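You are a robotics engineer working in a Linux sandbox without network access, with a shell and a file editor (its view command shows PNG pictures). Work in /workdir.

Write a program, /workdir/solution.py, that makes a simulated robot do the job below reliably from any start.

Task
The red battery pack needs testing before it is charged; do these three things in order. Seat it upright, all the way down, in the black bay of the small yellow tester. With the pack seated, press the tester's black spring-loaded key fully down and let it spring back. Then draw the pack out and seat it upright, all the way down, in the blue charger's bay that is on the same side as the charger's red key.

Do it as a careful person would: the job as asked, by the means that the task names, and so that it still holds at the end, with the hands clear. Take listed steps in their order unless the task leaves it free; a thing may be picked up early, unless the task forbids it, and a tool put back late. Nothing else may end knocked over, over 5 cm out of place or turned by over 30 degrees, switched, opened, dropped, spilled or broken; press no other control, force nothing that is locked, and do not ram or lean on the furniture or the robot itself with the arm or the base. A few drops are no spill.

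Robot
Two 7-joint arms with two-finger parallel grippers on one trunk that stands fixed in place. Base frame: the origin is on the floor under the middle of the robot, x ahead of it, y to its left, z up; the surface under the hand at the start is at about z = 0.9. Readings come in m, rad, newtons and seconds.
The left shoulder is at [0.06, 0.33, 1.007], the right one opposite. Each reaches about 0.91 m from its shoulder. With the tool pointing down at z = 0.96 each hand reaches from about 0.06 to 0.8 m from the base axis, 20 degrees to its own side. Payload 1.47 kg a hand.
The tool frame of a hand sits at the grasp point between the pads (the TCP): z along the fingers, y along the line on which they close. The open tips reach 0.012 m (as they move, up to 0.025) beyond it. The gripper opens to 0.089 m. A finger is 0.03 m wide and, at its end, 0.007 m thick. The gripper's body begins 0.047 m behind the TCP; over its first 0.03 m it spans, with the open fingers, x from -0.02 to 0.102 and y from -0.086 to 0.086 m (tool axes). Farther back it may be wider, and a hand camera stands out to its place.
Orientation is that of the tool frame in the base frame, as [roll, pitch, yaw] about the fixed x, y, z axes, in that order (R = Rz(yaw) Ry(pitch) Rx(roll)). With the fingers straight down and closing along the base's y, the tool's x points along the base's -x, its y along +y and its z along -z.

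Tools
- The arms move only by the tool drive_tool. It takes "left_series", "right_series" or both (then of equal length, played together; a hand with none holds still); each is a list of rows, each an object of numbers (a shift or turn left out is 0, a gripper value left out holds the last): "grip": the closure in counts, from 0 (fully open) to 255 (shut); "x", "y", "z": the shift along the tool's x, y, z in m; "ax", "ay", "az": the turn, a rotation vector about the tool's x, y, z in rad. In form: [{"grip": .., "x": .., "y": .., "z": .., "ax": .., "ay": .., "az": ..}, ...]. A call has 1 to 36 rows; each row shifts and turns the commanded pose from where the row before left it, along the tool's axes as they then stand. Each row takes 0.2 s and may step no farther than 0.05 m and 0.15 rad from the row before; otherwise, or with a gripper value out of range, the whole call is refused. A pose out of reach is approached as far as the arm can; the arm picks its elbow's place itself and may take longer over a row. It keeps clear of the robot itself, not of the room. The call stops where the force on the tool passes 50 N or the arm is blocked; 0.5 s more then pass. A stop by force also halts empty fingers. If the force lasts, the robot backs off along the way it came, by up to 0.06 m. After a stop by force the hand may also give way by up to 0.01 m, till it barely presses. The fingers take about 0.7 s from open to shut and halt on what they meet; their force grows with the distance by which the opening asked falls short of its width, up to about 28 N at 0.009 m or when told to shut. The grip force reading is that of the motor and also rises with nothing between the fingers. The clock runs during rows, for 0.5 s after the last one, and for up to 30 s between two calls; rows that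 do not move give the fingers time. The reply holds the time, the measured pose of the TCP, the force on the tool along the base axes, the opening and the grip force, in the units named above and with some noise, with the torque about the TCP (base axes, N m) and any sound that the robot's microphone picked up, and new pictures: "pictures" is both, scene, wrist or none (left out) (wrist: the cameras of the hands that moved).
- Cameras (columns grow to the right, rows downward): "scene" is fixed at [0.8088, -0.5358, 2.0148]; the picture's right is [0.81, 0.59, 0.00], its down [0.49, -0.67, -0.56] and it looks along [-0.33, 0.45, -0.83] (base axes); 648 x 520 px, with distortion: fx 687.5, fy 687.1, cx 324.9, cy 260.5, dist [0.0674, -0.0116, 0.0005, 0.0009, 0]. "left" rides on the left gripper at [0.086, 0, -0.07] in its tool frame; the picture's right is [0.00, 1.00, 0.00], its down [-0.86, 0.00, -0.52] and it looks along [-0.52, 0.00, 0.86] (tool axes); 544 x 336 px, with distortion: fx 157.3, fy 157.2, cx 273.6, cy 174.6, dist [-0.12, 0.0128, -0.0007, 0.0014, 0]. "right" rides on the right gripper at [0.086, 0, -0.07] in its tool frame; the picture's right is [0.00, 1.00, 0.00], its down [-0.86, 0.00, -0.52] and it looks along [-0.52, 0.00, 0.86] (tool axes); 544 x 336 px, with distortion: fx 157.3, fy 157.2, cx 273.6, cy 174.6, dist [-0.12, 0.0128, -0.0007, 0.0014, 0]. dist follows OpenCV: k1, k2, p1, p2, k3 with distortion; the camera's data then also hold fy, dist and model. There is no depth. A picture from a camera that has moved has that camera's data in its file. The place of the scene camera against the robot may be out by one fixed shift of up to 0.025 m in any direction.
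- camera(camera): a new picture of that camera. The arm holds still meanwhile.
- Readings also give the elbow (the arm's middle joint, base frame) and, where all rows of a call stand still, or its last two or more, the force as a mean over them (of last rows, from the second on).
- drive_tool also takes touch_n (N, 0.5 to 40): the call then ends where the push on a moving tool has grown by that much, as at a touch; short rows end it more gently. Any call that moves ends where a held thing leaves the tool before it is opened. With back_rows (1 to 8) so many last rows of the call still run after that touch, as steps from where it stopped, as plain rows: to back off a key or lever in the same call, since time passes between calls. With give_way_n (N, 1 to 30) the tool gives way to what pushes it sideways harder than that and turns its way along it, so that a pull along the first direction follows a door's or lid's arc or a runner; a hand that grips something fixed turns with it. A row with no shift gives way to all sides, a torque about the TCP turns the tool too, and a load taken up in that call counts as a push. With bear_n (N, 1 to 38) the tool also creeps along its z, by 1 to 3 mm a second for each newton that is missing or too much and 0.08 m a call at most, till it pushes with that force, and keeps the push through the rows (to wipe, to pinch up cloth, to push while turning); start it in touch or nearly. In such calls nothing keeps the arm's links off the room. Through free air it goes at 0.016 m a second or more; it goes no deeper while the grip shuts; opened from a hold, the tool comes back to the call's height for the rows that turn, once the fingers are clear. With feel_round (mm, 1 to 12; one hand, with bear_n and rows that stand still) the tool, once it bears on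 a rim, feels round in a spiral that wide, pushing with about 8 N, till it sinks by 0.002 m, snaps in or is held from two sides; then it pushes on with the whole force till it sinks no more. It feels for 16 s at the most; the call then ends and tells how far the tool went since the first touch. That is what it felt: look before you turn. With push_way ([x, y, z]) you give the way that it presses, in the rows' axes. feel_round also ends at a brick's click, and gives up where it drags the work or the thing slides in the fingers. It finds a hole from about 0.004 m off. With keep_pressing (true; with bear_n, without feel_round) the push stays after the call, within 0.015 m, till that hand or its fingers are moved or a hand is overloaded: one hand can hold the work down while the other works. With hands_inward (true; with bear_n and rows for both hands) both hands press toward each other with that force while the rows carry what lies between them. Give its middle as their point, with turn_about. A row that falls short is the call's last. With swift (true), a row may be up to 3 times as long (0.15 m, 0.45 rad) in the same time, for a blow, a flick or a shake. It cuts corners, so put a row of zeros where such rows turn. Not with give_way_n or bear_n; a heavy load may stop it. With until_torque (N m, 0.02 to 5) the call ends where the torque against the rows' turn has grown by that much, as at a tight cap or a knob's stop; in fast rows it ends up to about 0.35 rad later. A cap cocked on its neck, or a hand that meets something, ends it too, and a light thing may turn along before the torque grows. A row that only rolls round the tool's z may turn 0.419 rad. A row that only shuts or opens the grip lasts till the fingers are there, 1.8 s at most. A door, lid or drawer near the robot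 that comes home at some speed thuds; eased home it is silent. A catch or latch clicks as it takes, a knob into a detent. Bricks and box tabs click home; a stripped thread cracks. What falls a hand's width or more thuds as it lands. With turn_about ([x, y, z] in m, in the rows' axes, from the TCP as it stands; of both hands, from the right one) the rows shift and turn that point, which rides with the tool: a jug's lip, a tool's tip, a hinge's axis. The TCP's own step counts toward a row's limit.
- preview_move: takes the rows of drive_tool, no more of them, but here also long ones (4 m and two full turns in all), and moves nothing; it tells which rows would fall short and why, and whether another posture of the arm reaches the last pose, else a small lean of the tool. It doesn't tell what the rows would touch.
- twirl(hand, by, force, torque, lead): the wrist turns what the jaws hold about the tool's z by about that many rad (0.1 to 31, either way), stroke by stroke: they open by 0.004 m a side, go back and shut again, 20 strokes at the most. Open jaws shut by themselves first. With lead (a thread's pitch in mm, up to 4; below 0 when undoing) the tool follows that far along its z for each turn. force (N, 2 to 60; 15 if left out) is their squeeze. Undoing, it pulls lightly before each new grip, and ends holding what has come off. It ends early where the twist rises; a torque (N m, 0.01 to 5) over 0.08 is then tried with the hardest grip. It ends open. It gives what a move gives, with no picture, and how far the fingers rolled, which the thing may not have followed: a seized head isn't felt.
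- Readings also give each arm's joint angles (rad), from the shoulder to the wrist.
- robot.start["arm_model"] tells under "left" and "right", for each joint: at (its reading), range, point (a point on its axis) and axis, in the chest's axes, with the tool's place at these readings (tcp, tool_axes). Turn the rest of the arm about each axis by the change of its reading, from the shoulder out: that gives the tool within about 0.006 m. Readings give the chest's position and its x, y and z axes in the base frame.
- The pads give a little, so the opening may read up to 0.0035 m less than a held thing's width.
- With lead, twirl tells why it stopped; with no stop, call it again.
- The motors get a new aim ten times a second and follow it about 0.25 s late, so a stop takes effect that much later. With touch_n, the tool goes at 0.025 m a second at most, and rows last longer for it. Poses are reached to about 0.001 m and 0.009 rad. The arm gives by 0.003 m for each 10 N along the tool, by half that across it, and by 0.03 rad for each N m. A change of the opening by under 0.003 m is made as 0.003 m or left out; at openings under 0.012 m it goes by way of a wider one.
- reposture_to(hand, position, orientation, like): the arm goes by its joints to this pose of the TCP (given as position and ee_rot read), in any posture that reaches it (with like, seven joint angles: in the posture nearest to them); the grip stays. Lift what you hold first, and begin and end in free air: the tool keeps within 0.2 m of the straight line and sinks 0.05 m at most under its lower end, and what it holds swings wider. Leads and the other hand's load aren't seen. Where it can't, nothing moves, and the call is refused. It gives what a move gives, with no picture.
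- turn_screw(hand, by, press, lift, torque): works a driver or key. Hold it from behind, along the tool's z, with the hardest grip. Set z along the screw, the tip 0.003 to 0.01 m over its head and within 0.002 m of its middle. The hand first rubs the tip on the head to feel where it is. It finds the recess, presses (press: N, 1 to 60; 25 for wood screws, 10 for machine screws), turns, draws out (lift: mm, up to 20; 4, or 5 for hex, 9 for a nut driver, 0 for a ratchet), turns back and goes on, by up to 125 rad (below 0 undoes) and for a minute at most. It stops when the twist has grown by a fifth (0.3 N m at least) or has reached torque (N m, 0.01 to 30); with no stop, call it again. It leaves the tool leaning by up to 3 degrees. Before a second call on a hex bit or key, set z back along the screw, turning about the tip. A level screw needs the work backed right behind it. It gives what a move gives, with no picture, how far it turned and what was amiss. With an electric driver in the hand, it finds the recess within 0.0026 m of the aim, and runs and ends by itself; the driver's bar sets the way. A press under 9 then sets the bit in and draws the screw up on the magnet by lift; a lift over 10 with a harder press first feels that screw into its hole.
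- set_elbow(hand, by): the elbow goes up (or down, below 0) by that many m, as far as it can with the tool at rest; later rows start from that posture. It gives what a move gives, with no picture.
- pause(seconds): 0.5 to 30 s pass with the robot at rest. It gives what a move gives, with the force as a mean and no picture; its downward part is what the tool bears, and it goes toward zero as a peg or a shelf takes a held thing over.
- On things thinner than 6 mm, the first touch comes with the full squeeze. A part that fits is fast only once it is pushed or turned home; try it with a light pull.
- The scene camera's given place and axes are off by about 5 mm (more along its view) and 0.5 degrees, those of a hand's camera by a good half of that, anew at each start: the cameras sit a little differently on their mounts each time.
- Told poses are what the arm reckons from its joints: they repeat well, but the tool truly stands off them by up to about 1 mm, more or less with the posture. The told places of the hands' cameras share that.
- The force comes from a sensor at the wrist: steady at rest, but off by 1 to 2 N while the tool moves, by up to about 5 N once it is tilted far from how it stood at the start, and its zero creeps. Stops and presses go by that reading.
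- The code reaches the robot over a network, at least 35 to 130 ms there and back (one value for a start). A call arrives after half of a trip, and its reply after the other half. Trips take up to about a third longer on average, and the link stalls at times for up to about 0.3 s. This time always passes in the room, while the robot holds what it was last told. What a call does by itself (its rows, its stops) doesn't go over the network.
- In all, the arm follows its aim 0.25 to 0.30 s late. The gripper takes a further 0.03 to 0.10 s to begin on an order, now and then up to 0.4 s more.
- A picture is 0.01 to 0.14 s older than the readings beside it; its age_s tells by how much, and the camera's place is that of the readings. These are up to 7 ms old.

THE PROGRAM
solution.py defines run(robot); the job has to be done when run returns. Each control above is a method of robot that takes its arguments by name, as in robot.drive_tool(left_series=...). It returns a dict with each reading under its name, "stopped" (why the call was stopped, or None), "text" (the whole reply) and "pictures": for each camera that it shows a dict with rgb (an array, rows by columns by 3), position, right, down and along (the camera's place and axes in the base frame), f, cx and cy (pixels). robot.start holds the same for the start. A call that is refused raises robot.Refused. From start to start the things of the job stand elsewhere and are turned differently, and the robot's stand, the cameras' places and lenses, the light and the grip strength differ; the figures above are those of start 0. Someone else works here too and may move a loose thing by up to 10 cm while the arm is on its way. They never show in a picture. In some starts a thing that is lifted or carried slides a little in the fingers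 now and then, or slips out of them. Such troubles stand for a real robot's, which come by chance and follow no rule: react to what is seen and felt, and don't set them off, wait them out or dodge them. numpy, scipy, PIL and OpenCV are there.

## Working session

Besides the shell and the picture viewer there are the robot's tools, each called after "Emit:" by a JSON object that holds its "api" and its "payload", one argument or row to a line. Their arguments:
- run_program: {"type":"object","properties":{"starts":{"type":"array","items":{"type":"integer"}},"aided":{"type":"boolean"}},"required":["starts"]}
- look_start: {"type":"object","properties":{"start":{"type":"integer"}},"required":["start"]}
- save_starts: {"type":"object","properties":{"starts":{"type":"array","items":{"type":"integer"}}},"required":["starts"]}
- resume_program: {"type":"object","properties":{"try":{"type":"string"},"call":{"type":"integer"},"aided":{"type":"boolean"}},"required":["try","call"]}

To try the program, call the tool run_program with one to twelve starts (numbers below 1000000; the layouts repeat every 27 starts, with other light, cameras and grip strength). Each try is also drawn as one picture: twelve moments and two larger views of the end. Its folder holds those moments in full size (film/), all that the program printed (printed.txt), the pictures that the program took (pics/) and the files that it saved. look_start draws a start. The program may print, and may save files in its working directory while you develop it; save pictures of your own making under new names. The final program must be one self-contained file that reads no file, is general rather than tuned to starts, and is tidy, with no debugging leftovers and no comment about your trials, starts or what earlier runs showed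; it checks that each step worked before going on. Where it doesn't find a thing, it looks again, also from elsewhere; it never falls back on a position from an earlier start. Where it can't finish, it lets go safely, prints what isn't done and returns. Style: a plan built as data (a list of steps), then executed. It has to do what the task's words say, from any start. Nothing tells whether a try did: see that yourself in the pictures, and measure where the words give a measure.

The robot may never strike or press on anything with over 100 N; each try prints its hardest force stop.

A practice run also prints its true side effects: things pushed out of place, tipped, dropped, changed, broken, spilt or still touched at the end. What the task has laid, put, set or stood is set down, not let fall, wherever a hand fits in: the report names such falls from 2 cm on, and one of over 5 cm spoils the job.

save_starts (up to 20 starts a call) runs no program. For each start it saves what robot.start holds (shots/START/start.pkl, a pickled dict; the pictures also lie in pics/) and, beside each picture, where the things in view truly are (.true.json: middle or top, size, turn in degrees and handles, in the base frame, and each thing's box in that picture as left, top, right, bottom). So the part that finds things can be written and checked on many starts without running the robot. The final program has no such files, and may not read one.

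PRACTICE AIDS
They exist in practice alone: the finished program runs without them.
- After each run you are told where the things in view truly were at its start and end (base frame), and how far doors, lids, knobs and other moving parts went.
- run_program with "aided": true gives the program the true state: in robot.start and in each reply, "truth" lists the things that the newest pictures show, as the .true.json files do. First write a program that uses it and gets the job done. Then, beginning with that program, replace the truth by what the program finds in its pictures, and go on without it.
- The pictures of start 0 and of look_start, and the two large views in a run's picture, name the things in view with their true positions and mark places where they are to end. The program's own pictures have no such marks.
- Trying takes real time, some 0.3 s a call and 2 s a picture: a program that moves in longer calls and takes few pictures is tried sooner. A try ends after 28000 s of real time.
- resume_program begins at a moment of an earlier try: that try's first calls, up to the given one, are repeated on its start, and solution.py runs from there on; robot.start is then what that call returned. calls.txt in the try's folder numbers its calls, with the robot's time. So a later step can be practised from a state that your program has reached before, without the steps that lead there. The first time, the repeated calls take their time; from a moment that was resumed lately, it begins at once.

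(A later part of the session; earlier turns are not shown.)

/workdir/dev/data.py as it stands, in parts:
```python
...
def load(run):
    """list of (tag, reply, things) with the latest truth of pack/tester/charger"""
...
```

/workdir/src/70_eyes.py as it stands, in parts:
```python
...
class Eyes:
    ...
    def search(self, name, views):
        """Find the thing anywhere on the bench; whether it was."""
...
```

Emit:
{"api": "run_program", "payload": {
  "starts": [12,13,14,15,16,17,18,19],
  "aided": true
}}

```text
start 12: the program ran to its end; ended at 505 s after 306 calls; force stops 0; side effects: none; picture: runs/010_start12/film.png
truly, at the start (base frame, m): battery pack middle [0.368, 0.036, 0.932], turned -180.0 degrees; tester bay top [0.629, 0.062, 0.937], turned -90.0 degrees; test key middle [0.597, 0.028, 0.935], slid to -0.0 (shut 0.0, open 0.002); charger right bay top [0.778, 0.029, 0.947], turned -90.0 degrees; battery pack middle [0.45, -0.17, 0.932], turned -90.0 degrees; knurled shaft cap middle [0.545, -0.135, 0.942], turned -90.0 degrees; knurled shaft cap middle [0.565, -0.075, 0.942], turned -90.0 degrees; brushless motor middle [0.545, -0.135, 0.922], turned -90.0 degrees; brushless motor middle [0.565, -0.075, 0.922], turned -90.0 degrees; insulating tape middle [0.525, 0.05, 0.909], turned -90.0 degrees; soldering iron cord middle [0.596, 0.211, 0.906]; nut middle [0.655, -0.145, 0.907], turned -56.0 degrees; nut middle [0.655, -0.085, 0.907], turned -90.0 degrees; battery tester middle [0.615, 0.05, 0.929], turned -90.0 degrees; nut middle [0.667, -0.115, 0.907], turned -73.0 degrees; nut middle [0.667, -0.175, 0.907], turned -39.0 degrees
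truly, at the end (base frame, m): battery pack middle [0.777, 0.029, 0.979], turned -90.0 degrees; tester bay top [0.628, 0.063, 0.937], turned -89.0 degrees; test key middle [0.597, 0.028, 0.935], slid to -0.0 (shut 0.0, open 0.002); charger right bay top [0.778, 0.029, 0.947], turned -90.0 degrees; insulating tape middle [0.525, 0.05, 0.909], turned -90.0 degrees; soldering iron cord middle [0.596, 0.211, 0.906]; battery tester middle [0.614, 0.05, 0.929], turned -89.0 degrees; knurled shaft cap middle [0.565, -0.075, 0.942], turned -90.0 degrees; brushless motor middle [0.565, -0.075, 0.922], turned -90.0 degrees; temperature dial middle [0.729, 0.202, 0.929], turned to 90.0 degrees (shut 0.0, open 270.0); nail brush middle [0.525, 0.42, 0.917], turned -86.0 degrees; circuit board middle [0.62, 0.365, 0.905], turned -96.0 degrees; knurled shaft cap middle [0.545, -0.135, 0.942], turned -90.0 degrees; soldering iron middle [0.756, 0.285, 0.936], turned -90.0 degrees; brushless motor middle [0.545, -0.135, 0.922], turned -90.0 degrees; battery charger middle [0.77, 0.055, 0.934], turned -90.0 degrees
truly, parts that move: test key slides from 0 (shut) to 2 (open) mm: -0 at the start, -0 to 2 on the way, -0 at the end; temperature dial turns from 0 (shut) to 270 (open) degrees: 90 at the start, 90 to 90 on the way, 90 at the end; soldering station power key slides from 0 (shut) to 2 (open) mm: -0 at the start, -0 to -0 on the way, -0 at the end; charger power key slides from 0 (shut) to 2 (open) mm: -0 at the start, -0 to -0 on the way, -0 at the end; front sensor cable third length turns from 0 (shut) to 100 (open) degrees: -0 at the start, -0 to -0 on the way, -0 at the end; battery lead third length turns from 0 (shut) to 100 (open) degrees: -0 at the start, -0 to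 -0 on the way, -0 at the end; black jumper wire fourth length turns from 0 (shut) to 100 (open) degrees: 0 at the start, 0 to 0 on the way, 0 at the end
practice drop 4 0.78
Setback (seat the pack in the charger, on the side of its red key): the pack has slipped out
Setback (seat the pack in the charger, on the side of its red key): the hands can't get at the pack
Setback (seat the pack in the charger, on the side of its red key): the hands can't get at the pack
Setback (seat the pack in the charger, on the side of its red key): the hands can't get at the pack
Setback (seat the pack in the charger, on the side of its red key): the hands can't get at the pack
Setback (seat the pack in the charger, on the side of its red key): the pack had to be stood up anew
Setback (seat the pack in the charger, on the side of its red key): the pack had to be stood up anew
Done: the pack is tested and seated in the charger.

start 13: the program ran to its end; ended at 187 s after 126 calls; force stops 0; side effects: none; picture: runs/010_start13/film.png
truly, at the start (base frame, m): battery pack middle [0.431, 0.064, 0.932], turned 16.0 degrees; tester bay top [0.629, 0.062, 0.937], turned -90.0 degrees; test key middle [0.597, 0.028, 0.935], slid to -0.0 (shut 0.0, open 0.002); charger right bay top [0.778, 0.029, 0.947], turned -90.0 degrees; battery pack middle [0.45, -0.17, 0.932], turned -90.0 degrees; knurled shaft cap middle [0.545, -0.135, 0.942], turned -90.0 degrees; brushless motor middle [0.545, -0.135, 0.922], turned -90.0 degrees; knurled shaft cap middle [0.565, -0.075, 0.942], turned -90.0 degrees; brushless motor middle [0.565, -0.075, 0.922], turned -90.0 degrees; insulating tape middle [0.525, 0.05, 0.909], turned -90.0 degrees; nut middle [0.655, -0.145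, 0.907], turned -56.0 degrees; nut middle [0.655, -0.085, 0.907], turned -90.0 degrees; nut middle [0.667, -0.175, 0.907], turned -39.0 degrees; nut middle [0.667, -0.115, 0.907], turned -73.0 degrees; battery tester middle [0.615, 0.05, 0.929], turned -90.0 degrees; soldering iron cord middle [0.596, 0.211, 0.906]
truly, at the end (base frame, m): battery pack middle [0.777, 0.029, 0.979], turned -90.0 degrees; tester bay top [0.629, 0.062, 0.937], turned -90.0 degrees; test key middle [0.597, 0.028, 0.935], slid to -0.0 (shut 0.0, open 0.002); charger right bay top [0.778, 0.029, 0.947], turned -90.0 degrees; insulating tape middle [0.525, 0.05, 0.909], turned -90.0 degrees; soldering iron cord middle [0.596, 0.211, 0.906]; battery tester middle [0.615, 0.05, 0.929], turned -90.0 degrees; knurled shaft cap middle [0.565, -0.075, 0.942], turned -90.0 degrees; brushless motor middle [0.565, -0.075, 0.922], turned -90.0 degrees; temperature dial middle [0.729, 0.202, 0.929], turned to 90.0 degrees (shut 0.0, open 270.0); nail brush middle [0.525, 0.42, 0.917], turned -86.0 degrees; circuit board middle [0.62, 0.365, 0.905], turned -96.0 degrees; knurled shaft cap middle [0.545, -0.135, 0.942], turned -90.0 degrees; soldering iron middle [0.756, 0.285, 0.936], turned -90.0 degrees; brushless motor middle [0.545, -0.135, 0.922], turned -90.0 degrees; nut middle [0.655, -0.085, 0.907], turned -90.0 degrees
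truly, parts that move: test key slides from 0 (shut) to 2 (open) mm: -0 at the start, -0 to 2 on the way, -0 at the end; temperature dial turns from 0 (shut) to 270 (open) degrees: 90 at the start, 90 to 90 on the way, 90 at the end; soldering station power key slides from 0 (shut) to 2 (open) mm: -0 at the start, -0 to -0 on the way, -0 at the end; charger power key slides from 0 (shut) to 2 (open) mm: -0 at the start, -0 to -0 on the way, -0 at the end
practice drop 1 0.78
Setback (seat the pack in the tester): the pack has slipped out
Done: the pack is tested and seated in the charger.

start 14: the program ran to its end; ended at 670 s after 353 calls; force stops 0; side effects: none; picture: runs/010_start14/film.png
truly, at the start (base frame, m): battery pack middle [0.23, -0.132, 0.932], turned -152.0 degrees; tester bay top [0.629, 0.012, 0.937], turned -90.0 degrees; test key middle [0.597, -0.022, 0.935], slid to -0.0 (shut 0.0, open 0.002); charger right bay top [0.778, -0.021, 0.947], turned -90.0 degrees; battery pack middle [0.45, -0.22, 0.932], turned -90.0 degrees; knurled shaft cap middle [0.545, -0.185, 0.942], turned -90.0 degrees; knurled shaft cap middle [0.565, -0.125, 0.942], turned -90.0 degrees; brushless motor middle [0.545, -0.185, 0.922], turned -90.0 degrees; insulating tape middle [0.525, 0.0, 0.909], turned -90.0 degrees; brushless motor middle [0.565, -0.125, 0.922], turned -90.0 degrees; soldering iron cord middle [0.596, 0.161, 0.906]; battery tester middle [0.615, 0.0, 0.929], turned -90.0 degrees; nail brush middle [0.525, 0.37, 0.917], turned -86.0 degrees
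truly, at the end (base frame, m): battery pack middle [0.35, -0.174, 0.91], turned 0.0 degrees; tester bay top [0.629, 0.012, 0.937], turned -90.0 degrees; test key middle [0.597, -0.022, 0.935], slid to -0.0 (shut 0.0, open 0.002); charger right bay top [0.78, -0.022, 0.947], turned -88.0 degrees; knurled shaft cap middle [0.545, -0.185, 0.942], turned -90.0 degrees; knurled shaft cap middle [0.565, -0.125, 0.942], turned -90.0 degrees; battery pack middle [0.45, -0.22, 0.932], turned -90.0 degrees; brushless motor middle [0.545, -0.185, 0.922], turned -90.0 degrees; brushless motor middle [0.565, -0.125, 0.922], turned -90.0 degrees; insulating tape middle [0.525, 0.0, 0.909], turned -90.0 degrees; nut middle [0.655, -0.135, 0.907], turned -90.0 degrees; nut middle [0.655, -0.195, 0.907], turned -56.0 degrees; nut middle [0.667, -0.165, 0.907], turned -73.0 degrees; battery tester middle [0.615, 0.0, 0.929], turned -90.0 degrees; nut middle [0.667, -0.225, 0.907], turned -39.0 degrees; hex key middle [0.72, -0.17, 0.905], turned -80.0 degrees
truly, parts that move: test key slides from 0 (shut) to 2 (open) mm: -0 at the start, -0 to 2 on the way, -0 at the end; charger power key slides from 0 (shut) to 2 (open) mm: -0 at the start, -0 to -0 on the way, -0 at the end; soldering station power key slides from 0 (shut) to 2 (open) mm: -0 at the start, -0 to -0 on the way, -0 at the end; temperature dial turns from 0 (shut) to 270 (open) degrees: 90 at the start, 90 to 90 on the way, 90 at the end
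practice drop 3 0.56
Setback (seat the pack in the charger, on the side of its red key): the pack has slipped out
Setback (seat the pack in the charger, on the side of its red key): the pack had to be stood up anew
Setback (seat the pack in the charger, on the side of its red key): the pack had to be stood up anew
Setback (seat the pack in the charger, on the side of its red key): the pack is no longer where it was
Setback (seat the pack in the charger, on the side of its red key): the pack is no longer where it was
Setback (seat the pack in the charger, on the side of its red key): the pack is no longer where it was
Setback (seat the pack in the charger, on the side of its red key): the pack is no longer where it was
Setback (seat the pack in the charger, on the side of its red key): the pack is no longer where it was
Setback (seat the pack in the charger, on the side of its red key): the pack is no longer where it was
Setback (seat the pack in the charger, on the side of its red key): the pack is no longer where it was
Not done: seat the pack in the charger, on the side of its red key; clear the hands

start 15: the program ran to its end; ended at 386 s after 262 calls; force stops 0; side effects: none; picture: runs/010_start15/film.png
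truly, at the start (base frame, m): battery pack middle [0.348, -0.148, 0.932], turned -115.0 degrees; tester bay top [0.679, 0.062, 0.937], turned -90.0 degrees; test key middle [0.647, 0.028, 0.935], slid to -0.0 (shut 0.0, open 0.002); charger right bay top [0.828, 0.029, 0.947], turned -90.0 degrees; battery pack middle [0.5, -0.17, 0.932], turned -90.0 degrees; knurled shaft cap middle [0.595, -0.135, 0.942], turned -90.0 degrees; brushless motor middle [0.595, -0.135, 0.922], turned -90.0 degrees; knurled shaft cap middle [0.615, -0.075, 0.942], turned -90.0 degrees; brushless motor middle [0.615, -0.075, 0.922], turned -90.0 degrees; insulating tape middle [0.575, 0.05, 0.909], turned -90.0 degrees; soldering iron cord middle [0.646, 0.211, 0.906]; nut middle [0.705, -0.145, 0.907], turned -56.0 degrees
truly, at the end (base frame, m): battery pack middle [0.828, 0.028, 0.979], turned -88.0 degrees; tester bay top [0.679, 0.062, 0.937], turned -90.0 degrees; test key middle [0.647, 0.028, 0.935], slid to -0.0 (shut 0.0, open 0.002); insulating tape middle [0.575, 0.05, 0.909], turned -90.0 degrees; soldering iron cord middle [0.646, 0.211, 0.906]; battery tester middle [0.665, 0.05, 0.929], turned -90.0 degrees; knurled shaft cap middle [0.615, -0.075, 0.942], turned -90.0 degrees; brushless motor middle [0.615, -0.075, 0.922], turned -90.0 degrees; nail brush middle [0.575, 0.42, 0.917], turned -86.0 degrees; knurled shaft cap middle [0.595, -0.135, 0.942], turned -90.0 degrees; temperature dial middle [0.779, 0.202, 0.929], turned to 90.0 degrees (shut 0.0, open 270.0); circuit board middle [0.67, 0.365, 0.905], turned -96.0 degrees; brushless motor middle [0.595, -0.135, 0.922], turned -90.0 degrees; battery pack middle [0.5, -0.17, 0.932], turned -90.0 degrees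; soldering iron middle [0.806, 0.285, 0.936], turned -90.0 degrees; nut middle [0.705, -0.085, 0.907], turned -90.0 degrees
truly, parts that move: test key slides from 0 (shut) to 2 (open) mm: -0 at the start, -0 to 2 on the way, -0 at the end; temperature dial turns from 0 (shut) to 270 (open) degrees: 90 at the start, 90 to 90 on the way, 90 at the end; charger power key slides from 0 (shut) to 2 (open) mm: -0 at the start, -0 to -0 on the way, -0 at the end; soldering station power key slides from 0 (shut) to 2 (open) mm: -0 at the start, -0 to -0 on the way, -0 at the end
practice drop 1 0.37
Setback (seat the pack in the tester): the pack has slipped out
Setback (seat the pack in the tester): the pack had to be stood up anew
Setback (seat the pack in the tester): stopped in row 4 (right hand): the held thing left the tool; the commanded pose is now the measured one
Setback (seat the pack in the tester): the pack had to be stood up anew
Done: the pack is tested and seated in the charger.

start 16: the program ran to its end; ended at 437 s after 278 calls; force stops 0; side effects: pack was dropped, not set down; picture: runs/010_start16/film.png
truly, at the start (base frame, m): battery pack middle [0.317, 0.001, 0.932], turned 136.0 degrees; tester bay top [0.629, 0.112, 0.937], turned -90.0 degrees; test key middle [0.597, 0.078, 0.935], slid to -0.0 (shut 0.0, open 0.002); charger right bay top [0.778, 0.079, 0.947], turned -90.0 degrees; battery pack middle [0.45, -0.12, 0.932], turned -90.0 degrees; knurled shaft cap middle [0.545, -0.085, 0.942], turned -90.0 degrees; knurled shaft cap middle [0.565, -0.025, 0.942], turned -90.0 degrees; brushless motor middle [0.545, -0.085, 0.922], turned -90.0 degrees; brushless motor middle [0.565, -0.025, 0.922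], turned -90.0 degrees; insulating tape middle [0.525, 0.1, 0.909], turned -90.0 degrees; nut middle [0.655, -0.095, 0.907], turned -56.0 degrees; nut middle [0.655, -0.035, 0.907], turned -90.0 degrees; nut middle [0.667, -0.125, 0.907], turned -39.0 degrees; nut middle [0.667, -0.065, 0.907], turned -73.0 degrees; battery tester middle [0.615, 0.1, 0.929], turned -90.0 degrees; soldering iron cord middle [0.596, 0.261, 0.906]
truly, at the end (base frame, m): battery pack middle [0.579, 0.23, 0.934], turned 69.0 degrees; tester bay top [0.629, 0.112, 0.937], turned -90.0 degrees; test key middle [0.597, 0.078, 0.935], slid to -0.0 (shut 0.0, open 0.002); charger right bay top [0.778, 0.079, 0.947], turned -90.0 degrees; battery pack middle [0.45, -0.12, 0.932], turned -90.0 degrees; knurled shaft cap middle [0.545, -0.085, 0.942], turned -90.0 degrees; brushless motor middle [0.545, -0.085, 0.922], turned -90.0 degrees; knurled shaft cap middle [0.565, -0.025, 0.942], turned -90.0 degrees; brushless motor middle [0.565, -0.025, 0.922], turned -90.0 degrees; nut middle [0.655, -0.095, 0.907], turned -56.0 degrees; nut middle [0.667, -0.125, 0.907], turned -39.0 degrees; nut middle [0.667, -0.065, 0.907], turned -73.0 degrees; nut middle [0.655, -0.035, 0.907], turned -90.0 degrees; red jumper wire fourth length middle [0.657, -0.308, 0.907], turned to 0.0 degrees (shut 0.0, open 100.0); hex key middle [0.72, -0.07, 0.905], turned -80.0 degrees; third motor phase lead third length middle [0.777, -0.265, 1.047], turned to -0.0 degrees (shut 0.0, open 100.0)
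truly, parts that move: test key slides from 0 (shut) to 2 (open) mm: -0 at the start, -0 to 2 on the way, -0 at the end; soldering station power key slides from 0 (shut) to 2 (open) mm: -0 at the start, -0 to -0 on the way, -0 at the end; temperature dial turns from 0 (shut) to 270 (open) degrees: 90 at the start, 90 to 90 on the way, 90 at the end; charger power key slides from 0 (shut) to 2 (open) mm: -0 at the start, -0 to -0 on the way, -0 at the end; battery lead third length turns from 0 (shut) to 100 (open) degrees: -0 at the start, -0 to -0 on the way, -0 at the end; front sensor cable third length turns from 0 (shut) to 100 (open) degrees: -0 at the start, -0 to -0 on the way, -0 at the end; black jumper wire fourth length turns from 0 (shut) to 100 (open) degrees: 0 at the start, 0 to 0 on the way, 0 at the end; second motor wire loop turns from 0 (shut) to -70 (open) degrees: 0 at the start, 0 to 0 on the way, 0 at the end
Setback (seat the pack in the charger, on the side of its red key): the left arm finds no way there
practice drop 3 0.42
Setback (seat the pack in the charger, on the side of its red key): the pack has slipped out
Setback (seat the pack in the charger, on the side of its red key): the hands can't get at the pack
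Setback (seat the pack in the charger, on the side of its red key): the hands can't get at the pack
Setback (seat the pack in the charger, on the side of its red key): the hands can't get at the pack
Setback (seat the pack in the charger, on the side of its red key): the hands can't get at the pack
Setback (seat the pack in the charger, on the side of its red key): the hands can't get at the pack
Setback (seat the pack in the charger, on the side of its red key): the hands can't get at the pack
Setback (seat the pack in the charger, on the side of its red key): the hands can't get at the pack
Setback (seat the pack in the charger, on the side of its red key): the hands can't get at the pack
Not done: seat the pack in the charger, on the side of its red key; clear the hands

start 17: the program ran to its end; ended at 398 s after 250 calls; force stops 0; side effects: none; picture: runs/010_start17/film.png
truly, at the start (base frame, m): battery pack middle [0.379, -0.266, 0.932], turned 165.0 degrees; tester bay top [0.579, 0.062, 0.937], turned -90.0 degrees; test key middle [0.547, 0.028, 0.935], slid to -0.0 (shut 0.0, open 0.002); charger right bay top [0.728, 0.029, 0.947], turned -90.0 degrees; insulating tape middle [0.475, 0.05, 0.909], turned -90.0 degrees; battery pack middle [0.4, -0.17, 0.932], turned -90.0 degrees; battery tester middle [0.565, 0.05, 0.929], turned -90.0 degrees; knurled shaft cap middle [0.515, -0.075, 0.942], turned -90.0 degrees; soldering iron cord middle [0.546, 0.211, 0.906]; knurled shaft cap middle [0.495, -0.135, 0.942], turned -90.0 degrees; brushless motor middle [0.515, -0.075, 0.922], turned -90.0 degrees; brushless motor middle [0.495, -0.135, 0.922], turned -90.0 degrees; nut middle [0.605, -0.085, 0.907], turned -90.0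 degrees; temperature dial middle [0.679, 0.202, 0.929], turned to 90.0 degrees (shut 0.0, open 270.0); nail brush middle [0.475, 0.42, 0.917], turned -86.0 degrees; nut middle [0.617, -0.115, 0.907], turned -73.0 degrees
truly, at the end (base frame, m): battery pack middle [0.729, 0.029, 0.979], turned -90.0 degrees; tester bay top [0.576, 0.064, 0.937], turned -86.0 degrees; test key middle [0.546, 0.028, 0.935], slid to -0.0 (shut 0.0, open 0.002); charger right bay top [0.728, 0.029, 0.947], turned -90.0 degrees; soldering iron cord middle [0.546, 0.211, 0.906]; insulating tape middle [0.475, 0.05, 0.909], turned -90.0 degrees; battery tester middle [0.563, 0.051, 0.929], turned -86.0 degrees; temperature dial middle [0.679, 0.202, 0.929], turned to 90.0 degrees (shut 0.0, open 270.0); knurled shaft cap middle [0.515, -0.075, 0.942], turned -90.0 degrees; brushless motor middle [0.515, -0.075, 0.922], turned -90.0 degrees; soldering iron middle [0.706, 0.285, 0.936], turned -90.0 degrees; circuit board middle [0.57, 0.365, 0.905], turned -96.0 degrees; soldering station middle [0.75, 0.18, 0.943], turned -90.0 degrees; battery charger middle [0.72, 0.055, 0.934], turned -90.0 degrees; nail brush middle [0.475, 0.42, 0.917], turned -86.0 degrees; knurled shaft cap middle [0.495, -0.135, 0.942], turned -90.0 degrees
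truly, parts that move: test key slides from 0 (shut) to 2 (open) mm: -0 at the start, -0 to 2 on the way, -0 at the end; temperature dial turns from 0 (shut) to 270 (open) degrees: 90 at the start, 90 to 90 on the way, 90 at the end; front sensor cable third length turns from 0 (shut) to 100 (open) degrees: -0 at the start, -0 to -0 on the way, -0 at the end; red jumper wire fourth length turns from 0 (shut) to 100 (open) degrees: 0 at the start, 0 to 0 on the way, 0 at the end; red jumper wire third length turns from 0 (shut) to 100 (open) degrees: -0.1 at the start, -0.1 to -0.1 on the way, -0.1 at the end; black jumper wire fourth length turns from 0 (shut) to 100 (open) degrees: 0 at the start, 0 to 0 on the way, 0 at the end; charger power key slides from 0 (shut) to 2 (open) mm: -0 at the start, -0 to -0 on the way, -0 at the end; soldering station power key slides from 0 (shut) to 2 (open) mm: -0 at the start, -0 to -0 on the way, -0 at the end
practice drop 4 0.27
Setback (seat the pack in the charger, on the side of its red key): the pack has slipped out
Setback (seat the pack in the charger, on the side of its red key): the pack's label can't be read
Setback (seat the pack in the charger, on the side of its red key): the pack had to be stood up anew
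Setback (seat the pack in the charger, on the side of its red key): the pack had to be stood up anew
Done: the pack is tested and seated in the charger.

start 18: the program ran to its end; ended at 587 s after 344 calls; force stops 0; side effects: none; picture: runs/010_start18/film.png
truly, at the start (base frame, m): battery pack middle [0.415, -0.183, 0.932], turned -20.0 degrees; tester bay top [0.679, 0.012, 0.937], turned -90.0 degrees; test key middle [0.647, -0.022, 0.935], slid to -0.0 (shut 0.0, open 0.002); charger right bay top [0.828, -0.021, 0.947], turned -90.0 degrees; battery pack middle [0.5, -0.22, 0.932], turned -90.0 degrees; knurled shaft cap middle [0.595, -0.185, 0.942], turned -90.0 degrees; brushless motor middle [0.595, -0.185, 0.922], turned -90.0 degrees; knurled shaft cap middle [0.615, -0.125, 0.942], turned -90.0 degrees; brushless motor middle [0.615, -0.125, 0.922], turned -90.0 degrees; insulating tape middle [0.575, 0.0, 0.909], turned -90.0 degrees; soldering iron cord middle [0.646, 0.161, 0.906]; nail brush middle [0.575, 0.37, 0.917], turned -86.0 degrees
truly, at the end (base frame, m): battery pack middle [0.541, -0.074, 0.912], turned -118.0 degrees; tester bay top [0.679, 0.012, 0.937], turned -89.0 degrees; test key middle [0.648, -0.022, 0.935], slid to -0.0 (shut 0.0, open 0.002); charger right bay top [0.828, -0.021, 0.947], turned -90.0 degrees; battery pack middle [0.5, -0.22, 0.932], turned -90.0 degrees; knurled shaft cap middle [0.595, -0.185, 0.942], turned -90.0 degrees; knurled shaft cap middle [0.615, -0.125, 0.942], turned -90.0 degrees; brushless motor middle [0.595, -0.185, 0.922], turned -90.0 degrees; brushless motor middle [0.615, -0.125, 0.922], turned -90.0 degrees; insulating tape middle [0.566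, -0.004, 0.909], turned -107.0 degrees; nut middle [0.705, -0.135, 0.907], turned -90.0 degrees; battery tester middle [0.665, 0.0, 0.929], turned -89.0 degrees; nut middle [0.705, -0.195, 0.907], turned -56.0 degrees; nut middle [0.717, -0.165, 0.907], turned -73.0 degrees; nut middle [0.717, -0.225, 0.907], turned -39.0 degrees; hex key middle [0.77, -0.17, 0.905], turned -80.0 degrees
truly, parts that move: test key slides from 0 (shut) to 2 (open) mm: -0 at the start, -0 to 2 on the way, -0 at the end; charger power key slides from 0 (shut) to 2 (open) mm: -0 at the start, -0 to -0 on the way, -0 at the end; soldering station power key slides from 0 (shut) to 2 (open) mm: -0 at the start, -0 to -0 on the way, -0 at the end; temperature dial turns from 0 (shut) to 270 (open) degrees: 90 at the start, 90 to 90 on the way, 90 at the end
Setback (seat the pack in the charger, on the side of its red key): stopped in row 4 (right hand): the held thing left the tool; the commanded pose is now the measured one
Setback (seat the pack in the charger, on the side of its red key): stopped in row 5 (right hand): the held thing left the tool; the commanded pose is now the measured one
Setback (seat the pack in the charger, on the side of its red key): the pack is no longer where it was
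Setback (seat the pack in the charger, on the side of its red key): the pack is no longer where it was
Setback (seat the pack in the charger, on the side of its red key): the pack is no longer where it was
Setback (seat the pack in the charger, on the side of its red key): the pack is no longer where it was
Setback (seat the pack in the charger, on the side of its red key): the pack is no longer where it was
Setback (seat the pack in the charger, on the side of its red key): the pack is no longer where it was
Setback (seat the pack in the charger, on the side of its red key): the pack is no longer where it was
Setback (seat the pack in the charger, on the side of its red key): stopped in row 6 (right hand): the held thing left the tool; the commanded pose is now the measured one
Not done: seat the pack in the charger, on the side of its red key; clear the hands

start 19: the program ran to its end; ended at 384 s after 294 calls; force stops 0; side effects: pack was dropped, not set down; picture: runs/010_start19/film.png
truly, at the start (base frame, m): battery pack middle [0.384, -0.218, 0.932], turned 19.0 degrees; tester bay top [0.629, 0.112, 0.937], turned -90.0 degrees; test key middle [0.597, 0.078, 0.935], slid to -0.0 (shut 0.0, open 0.002); charger right bay top [0.778, 0.079, 0.947], turned -90.0 degrees; battery pack middle [0.45, -0.12, 0.932], turned -90.0 degrees; knurled shaft cap middle [0.545, -0.085, 0.942], turned -90.0 degrees; brushless motor middle [0.545, -0.085, 0.922], turned -90.0 degrees; knurled shaft cap middle [0.565, -0.025, 0.942], turned -90.0 degrees; insulating tape middle [0.525, 0.1, 0.909], turned -90.0 degrees; brushless motor middle [0.565, -0.025, 0.922], turned -90.0 degrees; soldering iron cord middle [0.596, 0.261, 0.906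]; battery tester middle [0.615, 0.1, 0.929], turned -90.0 degrees
truly, at the end (base frame, m): battery pack middle [0.704, 0.082, 0.932], turned -91.0 degrees; tester bay top [0.629, 0.112, 0.937], turned -90.0 degrees; test key middle [0.597, 0.078, 0.935], slid to -0.0 (shut 0.0, open 0.002); charger right bay top [0.778, 0.079, 0.947], turned -90.0 degrees; insulating tape middle [0.525, 0.1, 0.909], turned -90.0 degrees; battery tester middle [0.615, 0.1, 0.929], turned -90.0 degrees; knurled shaft cap middle [0.565, -0.025, 0.942], turned -90.0 degrees; soldering iron cord middle [0.596, 0.261, 0.906]; brushless motor middle [0.565, -0.025, 0.922], turned -90.0 degrees; knurled shaft cap middle [0.545, -0.085, 0.942], turned -90.0 degrees; brushless motor middle [0.545, -0.085, 0.922], turned -90.0 degrees; soldering station power key middle [0.738, 0.21, 0.941], slid to -0.0 (shut 0.0, open 0.002); temperature dial middle [0.729, 0.252, 0.929], turned to 90.0 degrees (shut 0.0, open 270.0); battery pack middle [0.45, -0.12, 0.932], turned -90.0 degrees; nut middle [0.655, -0.035, 0.907], turned -90.0 degrees; battery charger middle [0.77, 0.105, 0.934], turned -90.0 degrees
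truly, parts that move: test key slides from 0 (shut) to 2 (open) mm: -0 at the start, -0 to 2 on the way, -0 at the end; red jumper wire fourth length turns from 0 (shut) to 100 (open) degrees: 0 at the start, 0 to 0 on the way, 0 at the end; third motor phase lead third length turns from 0 (shut) to 100 (open) degrees: -0 at the start, -0 to -0 on the way, -0 at the end; red jumper wire third length turns from 0 (shut) to 100 (open) degrees: -0.1 at the start, -0.1 to -0.1 on the way, -0.1 at the end; black jumper wire fourth length turns from 0 (shut) to 100 (open) degrees: 0 at the start, 0 to 0 on the way, 0 at the end; charger power key slides from 0 (shut) to 2 (open) mm: -0 at the start, -0 to -0 on the way, -0 at the end; soldering station power key slides from 0 (shut) to 2 (open) mm: -0 at the start, -0 to -0 on the way, -0 at the end; temperature dial turns from 0 (shut) to 270 (open) degrees: 90 at the start, 90 to 90 on the way, 90 at the end
practice drop 3 0.93
Setback (seat the pack in the charger, on the side of its red key): the pack has slipped out
Setback (seat the pack in the charger, on the side of its red key): the pack's label can't be read
Setback (seat the pack in the charger, on the side of its red key): the pack's label can't be read
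Setback (seat the pack in the charger, on the side of its red key): the pack's label can't be read
Setback (seat the pack in the charger, on the side of its red key): the pack's label can't be read
Setback (seat the pack in the charger, on the side of its red key): the pack's label can't be read
Setback (seat the pack in the charger, on the side of its red key): the pack's label can't be read
Setback (seat the pack in the charger, on the side of its red key): the pack's label can't be read
Setback (seat the pack in the charger, on the side of its red key): the pack's label can't be read
Setback (seat the pack in the charger, on the side of its red key): the pack's label can't be read
Not done: seat the pack in the charger, on the side of its red key; clear the hands
```

```bash
cd /workdir && cat > dev/n.sh <<'E'
#!/bin/bash
# n.sh run from to : condensed notes between call numbers
awk -v a=$2 -v b=$3 '{n=substr($1,2)+0} n>=a && n<=b' /workdir/runs/$1/notes.txt | grep -v "settle>\|look r\|look l\|withdraw>fly\|survey>grip\|search tester\|search charger\|clear_hands [lr]\|clear_hands>rise" | sed 's/seat>//; s/fetch>//; s/ hand would fall short//; s/; another posture.*//; s/the force on the tool changed.*/touch/; s/stopped in row/row/; s/ F \[[^,]*,[^,]*, \([^]]*\)\]/ Fz \1/; s/  */ /g; s/.TRUE., //' | cut -c1-170
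E
chmod +x dev/n.sh; dev/n.sh 010_start18 66 150; echo ...; dev/n.sh 010_start18 310 345
```

```text
[66 106.3] reaches>route right: row 11, 12, 13, 14, 15, 16, 17, 18, 19, 20 (row 11: joint 7 at its end (1 is at the shoulder); short by 0.035 m and 0.314 rad; no clear po
[67 106.3] reaches>route right: row 6, 7, 8 (row 6: the arm is stretched; short by 0.053 m and 0.035 rad; no clear posture reaches the last pose from here; it does with t
[68 106.3] reaches>route right: row 11, 12, 13, 14, 15, 16, 17, 18, 19, 20, 21 (row 11: joint 1 at its end (1 is at the shoulder); short by 0.035 m and 0.314 rad; no clea
[72 112.2] take>fly>fly r [ 675.6 11.2 1065.5] Fz 1.4 w 0.05 q7 1.096 
[73 113.7] take>grip r [ 676.3 12.4 1064.6] Fz 1.4 w 0.05 q7 1.098 
[74 114.7] track pack True [1.] [680.5 10.5 968.7] 0.4 lean 0.0 ([0.679, 0.012, 0.969], -90.0, 0)
[75 115.5] take>move r [ 676.3 10.8 1064.2] Fz 0.9 w 0.05 q7 1.073 
[76 119.0] take>feel>move r [677. 10.9 992.7] Fz 1.8 w 0.05 q7 1.236 
[77 120.1] track pack True [0.9] [680.5 9.8 968.9] 2.6 lean 0.0 ([0.679, 0.012, 0.969], -90.0, 0)
[82 124.3] take>grip r [676. 9.4 992. ] Fz 1.2 w 0.0344 q7 1.229 
[83 125.9] take>rise>move r [ 675.8 10. 1065.3] Fz 1.4 w 0.0 q7 1.044 row 4 (right hand): the held thing left the tool; the comma
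[93 138.1] track pack True [0.83] [576.6 -16.2 932.8] 94.0 lean 73.9 ([0.576, -0.014, 0.929], 3.0, 90)
[93 138.1] search pack True [0.83] [576.6 -16.2 932.8] 94.0 lean 73.9 ([0.576, -0.014, 0.929], 3.0, 90)
[98 148.6] study_pack>fly>fly r [ 576.4 -15.6 1064.7] Fz 0.1 w 0.0888 q7 2.005 
[99 151.4] study_pack>feel>move r [ 576.2 -17.3 1010. ] Fz 0.3 w 0.0888 q7 2.011 
[100 152.3] track pack True [0.83] [576.8 -14.3 930.1] 94.0 lean 91.2 ([0.576, -0.014, 0.929], 3.0, 90)
[100 152.3] search pack True [0.83] [576.8 -14.3 930.1] 94.0 lean 91.2 ([0.576, -0.014, 0.929], 3.0, 90)
[100 152.3] track pack True [0.99] [577.4 -14.6 930.2] 93.6 lean 91.8 ([0.576, -0.014, 0.929], 3.0, 90)
[103 163.0] take>fly>fly r [ 579.8 -30.8 1065.3] Fz -0.2 w 0.0888 q7 -1.648 
[104 164.5] take>grip r [ 579.8 -31.1 1064.6] Fz 0.1 w 0.0488 q7 -1.648 
[105 165.5] track pack True [1.] [577.7 -14.8 929.3] 93.5 lean 87.2 ([0.576, -0.014, 0.929], 3.0, 90)
[106 166.3] take>move r [ 579.8 -30.9 1064.6] Fz -0.2 w 0.0488 q7 -1.634 
[107 171.5] take>feel>move r [579.6 -30.2 954.1] Fz 0.3 w 0.0488 q7 -1.836 
[108 172.4] track pack True [0.97] [577.2 -15.2 928.2] 93.8 lean 90.6 ([0.576, -0.014, 0.929], 3.0, 90)
[110 174.4] take>grip r [579.6 -33. 952.2] Fz 0.1 w 0.0344 q7 -1.901 
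[111 175.9] take>rise>move r [ 579. -32.7 1039. ] Fz -0.2 w 0.0 q7 -1.74 row 5 (right hand): the held thing left the tool; the comma
[121 189.4] track pack True [0.92] [543.4 -71.6 914.1] 155.2 lean 91.7 ([0.542, -0.073, 0.912], -114.0, 86)
[121 189.4] search pack True [0.92] [543.4 -71.6 914.1] 155.2 lean 91.7 ([0.542, -0.073, 0.912], -114.0, 86)
[126 200.8] study_pack>fly>fly r [ 543. -71.2 1065. ] Fz 0.4 w 0.0888 q7 1.656 
[127 203.8] study_pack>feel>move r [ 542.9 -71.2 1009.4] Fz 0.4 w 0.0888 q7 1.634 
[128 204.8] track pack True [0.8] [542.7 -72.6 912.2] -24.1 lean 85.3 ([0.542, -0.073, 0.912], -114.0, 86)
[128 204.8] search pack True [0.8] [542.7 -72.6 912.2] -24.1 lean 85.3 ([0.542, -0.073, 0.912], -114.0, 86)
[128 204.8] track pack True [0.59] [541.7 -73.1 913.4] -23.3 lean 85.5 ([0.542, -0.073, 0.912], -114.0, 86)
[129 204.8] can_take>reaches>route right: row 14, 15 (row 14: the arm is stretched; short by 0.001 m and 0.105 rad
[130 204.8] can_take>reaches>route right: row 5, 6, 7, 8, 9, 10, 11 (row 5: the arm is stretched; short by 0.0 m and 0.052 rad
[133 211.4] take>fly>fly r [ 543.3 -73. 1065.2] Fz -0.1 w 0.0888 q7 0.668 
[134 212.6] take>grip r [ 543.5 -73.2 1065.2] Fz -0.6 w 0.0488 q7 0.672 
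[135 213.6] track pack True [1.] [543.5 -72.8 913.1] 155.7 lean 84.6 ([0.542, -0.073, 0.912], -114.0, 86)
[136 214.4] take>move r [ 543.7 -72.5 1065.2] Fz -0.1 w 0.0488 q7 0.656 
[137 220.1] take>feel>move r [543.6 -74.2 939.2] Fz -0.4 w 0.0488 q7 0.466 
[138 221.1] track pack False [0.52] [543.5 -72.8 913.1] 155.7 lean 84.6 ([0.542, -0.073, 0.912], -114.0, 86)
[143 225.0] clear_hands>withdraw>move r [ 543.4 -74.6 1095. ] Fz -0.4 w 0.0488 q7 0.827 
[144 228.3] clear_hands>withdraw>reposture r [ 480.2 -149.7 1164.9] Fz 1.4 w 0.0488 q7 0.197 
...
[320 540.4] track pack True [0.93] [543.3 -71.7 913.5] 155.6 lean 92.9 ([0.542, -0.073, 0.912], -114.0, 86)
[320 540.4] search pack True [0.93] [543.3 -71.7 913.5] 155.6 lean 92.9 ([0.542, -0.073, 0.912], -114.0, 86)
[325 552.9] study_pack>fly>fly r [ 543. -71.9 1064.9] Fz 0.4 w 0.0888 q7 2.321 
[326 555.7] study_pack>feel>move r [ 543.2 -71.6 1009.3] Fz 0.6 w 0.0888 q7 2.318 
[327 556.7] track pack True [0.86] [543.1 -72.9 911.9] -24.0 lean 85.0 ([0.542, -0.073, 0.912], -114.0, 86)
[327 556.7] search pack True [0.86] [543.1 -72.9 911.9] -24.0 lean 85.0 ([0.542, -0.073, 0.912], -114.0, 86)
[327 556.7] track pack True [0.83] [543.8 -72.7 911. ] -23.3 lean 85.9 ([0.542, -0.073, 0.912], -114.0, 86)
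[330 565.6] take>fly>fly r [ 544.6 -73.3 1065.2] Fz -0.6 w 0.0888 q7 1.007 
[331 566.8] take>grip r [ 544.4 -73.2 1064.9] Fz -0.5 w 0.0488 q7 1.007 
[332 567.8] track pack True [0.99] [543.6 -72.9 913.3] -24.2 lean 84.4 ([0.542, -0.073, 0.912], -114.0, 86)
[333 568.6] take>move r [ 544.3 -73.4 1064.9] Fz -0.6 w 0.0488 q7 1.021 
[334 574.4] take>feel>move r [545.5 -72.8 939.4] Fz -0.1 w 0.0488 q7 0.923 
[335 575.3] track pack True [0.56] [544.5 -74.1 914. ] -23.8 lean 85.9 ([0.542, -0.073, 0.912], -114.0, 86)
[340 579.6] take>grip r [545.8 -74.9 938.3] Fz -0.9 w 0.034 q7 0.909 
[341 581.4] take>rise>move r [ 544.3 -74.4 1043.1] Fz -1.0 w 0.0 q7 0.983 row 6 (right hand): the held thing left the tool; the comma
```

View /workdir/runs/010_start18/film.png

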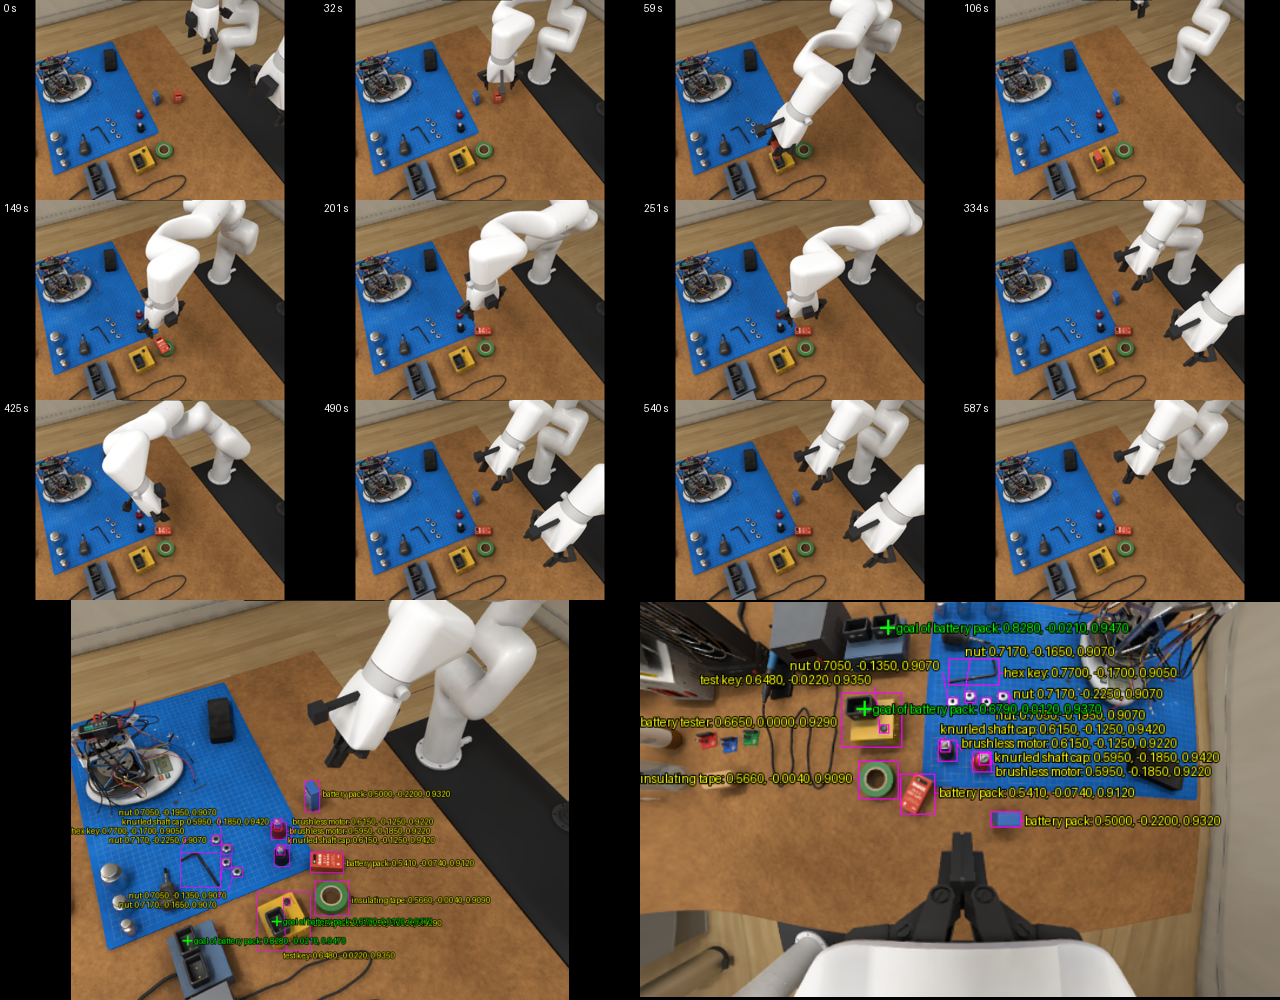

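```bash
cd /workdir && cat > dev/slides.py <<'E'
import sys,glob,re
for run in sorted(sum([glob.glob('/workdir/runs/'+p+'*') for p in sys.argv[1:]],[])):
    out=[]
    for l in open(run+'/notes.txt'):
        if 'take>grip' in l and float(re.search(r' w ([\d.]+)',l)[1])<0.04: out.append('|')
        if 'left the tool' in l: out.append('OUT(%s %s)'%(l.split()[2].split('>')[-2],re.search(r'row (\d+)',l)[1]))
        if 'DROP' in l: out.append('drop')
        m=re.search(r'slid \[(.*?)\]',l)
        if m:
            v=[float(x) for x in m[1].split()]; s=round((v[0]**2+v[1]**2)**.5)
            if not out or not out[-1].isdigit() or abs(int(out[-1])-s)>2: out.append(str(s))
    print(run.split('/')[-1],' '.join(out))
E
python3 dev/slides.py 008 009 010; python3 - <<'E'
import pickle,numpy as np
for run in('010_start18','009_start4','010_start15'):
    log=pickle.load(open(f'/workdir/runs/{run}/log2.pkl','rb'))
    for i,(n,k,r,w) in enumerate(log):
        if isinstance(r,dict) and 'left the tool' in (r.get('stopped') or ''):
            h='left' if 'left_series' in k else 'right'; p=log[i-1][2]
            print(run,i,'grip force before',p[h+'_grasp_force'],'w',p[h+'_gripper_width'],'t',p['time'],r['time'],r.get('heard'),len(k[h+'_series']))
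    print([ (log[i][2].get('left_grasp_force'),log[i][2].get('right_grasp_force')) for i in range(len(log)) if log[i][3].endswith('take>grip') ])
E
```

```text
008_start0 | 0 | 1
009_start1 | 0 | 1
009_start10 | 1 | 2
009_start11 | 1 | 4 1
009_start12 
009_start2 | 5 | 1 | 1
009_start3 | 0 | 1
009_start4 | 1 4 | OUT(rise 4) | 2
009_start5 | 0 | 3
009_start6 | 0 | 0
009_start7 | 0 | 1
009_start8 | 1 | 1
009_start9 | 1 | 1
010_start12 | 1 | 4 1 drop 0 | 1 | 3
010_start13 | 0 drop | 1 | 4 1
010_start14 | 1 | 3 drop | 2
010_start15 | 1 drop | | 0 | OUT(rise 4) | 1 | 0 3 | 1
010_start16 | 0 | 20 25 21 | 1 drop
010_start17 | 1 | 1 drop | 1 | 1 | 1
010_start18 | 1 8 | OUT(rise 4) | OUT(rise 5) | OUT(rise 6)
010_start19 | 0 4 1 | 1 drop
010_start18 82 grip force before 27.6 w 0.0344 t 124.3 125.9 None 4
010_start18 110 grip force before 28.0 w 0.0344 t 174.4 175.9 None 6
010_start18 340 grip force before 28.3 w 0.034 t 579.6 581.4 None 7
[(0.2, 0.0), (0.2, 28.3), (20.2, 0.1), (20.2, 27.6), (0.1, 0.0), (0.0, 28.0), (0.0, 0.0), (0.1, 0.1), (0.1, 0.1), (0.1, 0.2), (0.1, 0.0), (0.1, 0.1), (0.1, 0.1), (0.0, 0.0), (0.1, 28.3)]
009_start4 79 grip force before 27.9 w 0.0344 t 124.4 125.7 None 4
[(0.0, 0.0), (0.1, 27.8), (0.1, 0.2), (27.9, 0.0), (0.0, 0.1), (28.5, 0.0)]
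010_start15 110 grip force before 27.6 w 0.034 t 169.5 170.8 None 6
[(0.0, 0.0), (0.0, 27.5), (0.2, 0.0), (0.1, 27.9), (0.1, 0.1), (0.1, 27.6), (0.1, 0.1), (0.1, 28.5), (0.1, 0.0), (0.1, 28.4), (0.0, 0.1), (27.8, 0.0)]
```

```bash
cd /workdir && grep -n "DROP" runs/010_start*/notes.txt | cut -c1-60; dev/n.sh 010_start16 78 175 | grep -v "route" | head -70; dev/n.sh 010_start16 78 112 | grep "route"
```

```text
runs/010_start12/notes.txt:88:[80 122.9] DROP {'n': 4, 'u': 
runs/010_start13/notes.txt:28:[29 54.7] DROP {'n': 1, 'u': 0
runs/010_start14/notes.txt:95:[92 147.8] DROP {'n': 3, 'u': 
runs/010_start15/notes.txt:28:[29 46.6] DROP {'n': 1, 'u': 0
runs/010_start16/notes.txt:128:[121 168.2] DROP {'n': 3, 'u'
runs/010_start17/notes.txt:95:[88 129.2] DROP {'n': 4, 'u': 
runs/010_start19/notes.txt:88:[82 124.7] DROP {'n': 3, 'u': 
[79 113.3] clear_hands>set_down>rise>move l [ 625.4 111. 1083.8] Fz -1.0 w 0.034 q7 0.66 
[80 114.3] track_held pack True [0.93 0.92 0.84] [ 628. 111.4 1034.7] -0.7 lean 19.7 slid [ -0.2 -25.4 -19.7] ([0.628, 0.112, 1.033], -93.0, 21)
[83 117.4] clear_hands>set_down>fly>fly l [ 514. 173.7 1089.6] Fz -0.6 w 0.034 q7 0.377 
[84 118.4] track_held pack True [0.67 0.57 0.57] [ 502. 174.3 1046.6] -0.2 lean 6.3 slid [ 0.2 -20.5 -13.6] ([0.498, 0.175, 1.038], -91.0, 2)
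[85 123.3] clear_hands>set_down>feel>move l [515.1 174.6 986.8] Fz -0.6 w 0.034 q7 0.428 
[86 124.8] clear_hands>set_down>feel>move l [514.9 174.6 983.9] Fz 0.5 w 0.034 q7 0.429 row 5 (left hand): touch
[87 125.8] clear_hands>set_down>release>grip l [514.9 174.6 983.8] Fz 0.1 w 0.05 q7 0.417 
[88 127.4] clear_hands>set_down>release>rise>move l [ 514.4 174.7 1065.2] Fz 0.0 w 0.05 q7 0.384 
[97 137.4] track pack True [0.95] [500.2 174.7 931.6] -0.2 lean 0.0 ([0.5, 0.175, 0.932], -90.0, 0)
[97 137.4] search pack True [0.95] [500.2 174.7 931.6] -0.2 lean 0.0 ([0.5, 0.175, 0.932], -90.0, 0)
[102 145.4] study_pack>fly>fly l [ 500.5 175.1 1065.6] Fz 0.1 w 0.0887 q7 0.33 
[103 148.4] study_pack>feel>move l [ 500.4 175. 1010.2] Fz -0.3 w 0.0887 q7 0.332 
[104 149.4] track pack True [1.] [500.7 174.8 932.3] -0.5 lean 0.0 ([0.5, 0.175, 0.932], -90.0, 0)
[110 153.1] take>fly>fly l [ 497.6 174. 1064.9] Fz 0.0 w 0.0887 q7 0.524 
[111 154.3] take>grip l [ 497.7 174.3 1064.8] Fz 0.0 w 0.0488 q7 0.524 
[112 155.3] track pack True [1.] [500.7 175. 931.9] -0.5 lean 0.0 ([0.5, 0.175, 0.932], -90.0, 0)
[113 156.1] take>move l [ 497.8 174.2 1064.9] Fz -0.1 w 0.0488 q7 0.534 
[114 161.1] take>feel>move l [498.8 174.8 956.2] Fz 0.1 w 0.0488 q7 0.719 
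[115 162.1] track pack True [0.91] [500.6 174.4 931.5] -1.6 lean 0.0 ([0.5, 0.175, 0.932], -90.0, 0)
[118 165.4] take>grip l [498.3 174.4 956.5] Fz 2.5 w 0.034 q7 0.688 
[119 167.2] take>rise>move l [ 498.5 174.1 1064.1] Fz -0.8 w 0.034 q7 0.49 
[120 168.2] track_held pack True [0.72 0.72 0.72] [ 500.5 174. 1040.1] -1.9 lean 1.0 slid [-0.2 0.9 -1.1] ([0.501, 0.174, 1.04], -91.0, 0)
[121 168.2] DROP {'n': 3, 'u': 0.42056529450627766, 'seen': 3} 3
[122 172.1] insert>fly>fly l [ 607.5 126.6 1064.3] Fz 0.1 w 0.0 q7 0.637 thud 
[133 184.3] track pack True [0.6] [578.6 229.8 932.4] 159.5 lean 0.0 ([0.579, 0.23, 0.934], 69.0, 172)
[133 184.3] search pack True [0.6] [578.6 229.8 932.4] 159.5 lean 0.0 ([0.579, 0.23, 0.934], 69.0, 172)
[138 193.2] study_pack>fly>fly l [ 578.2 230.5 1065.8] Fz 0.4 w 0.0887 q7 -0.133 
[139 196.2] study_pack>feel>move l [ 578.9 230.4 1009.1] Fz 0.4 w 0.0887 q7 -0.124 
[140 197.2] track pack True [0.65] [577. 227. 932.3] 163.7 lean 0.0 ([0.579, 0.23, 0.934], 69.0, 172)
[152 214.2] track pack True [0.76] [579.1 229.4 933.7] 158.9 lean 9.3 ([0.579, 0.23, 0.934], 69.0, 172)
[152 214.2] search pack True [0.76] [579.1 229.4 933.7] 158.9 lean 9.3 ([0.579, 0.23, 0.934], 69.0, 172)
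[157 224.2] study_pack>fly>fly l [ 579.2 230.2 1066.6] Fz 0.4 w 0.0887 q7 -0.113 
[158 227.0] study_pack>feel>move l [ 578.8 229.1 1011.9] Fz 0.5 w 0.0887 q7 -0.11 
[159 228.0] track pack True [0.59] [577.8 227.7 932.8] 162.3 lean 0.0 ([0.579, 0.23, 0.934], 69.0, 172)
[159 228.0] search pack True [0.59] [577.8 227.7 932.8] 162.3 lean 0.0 ([0.579, 0.23, 0.934], 69.0, 172)
[159 228.0] track pack True [0.68] [577. 227. 932.3] 163.4 lean 0.0 ([0.579, 0.23, 0.934], 69.0, 172)
[171 246.8] track pack True [0.77] [579.3 229.4 933.7] 159.3 lean 8.7 ([0.579, 0.23, 0.934], 69.0, 172)
[171 246.8] search pack True [0.77] [579.3 229.4 933.7] 159.3 lean 8.7 ([0.579, 0.23, 0.934], 69.0, 172)
[105 149.4] reaches>route left: row 4, 5 (row 4: the arm is stretched; short by 0.017 m and 0.017 rad
[106 149.4] reaches>route left: row 9, 10, 11, 12, 13, 14, 15, 16, 17, 18, 19, 20 (row 9: the arm is stretched; short by 0.016 m and 0.314 rad
```

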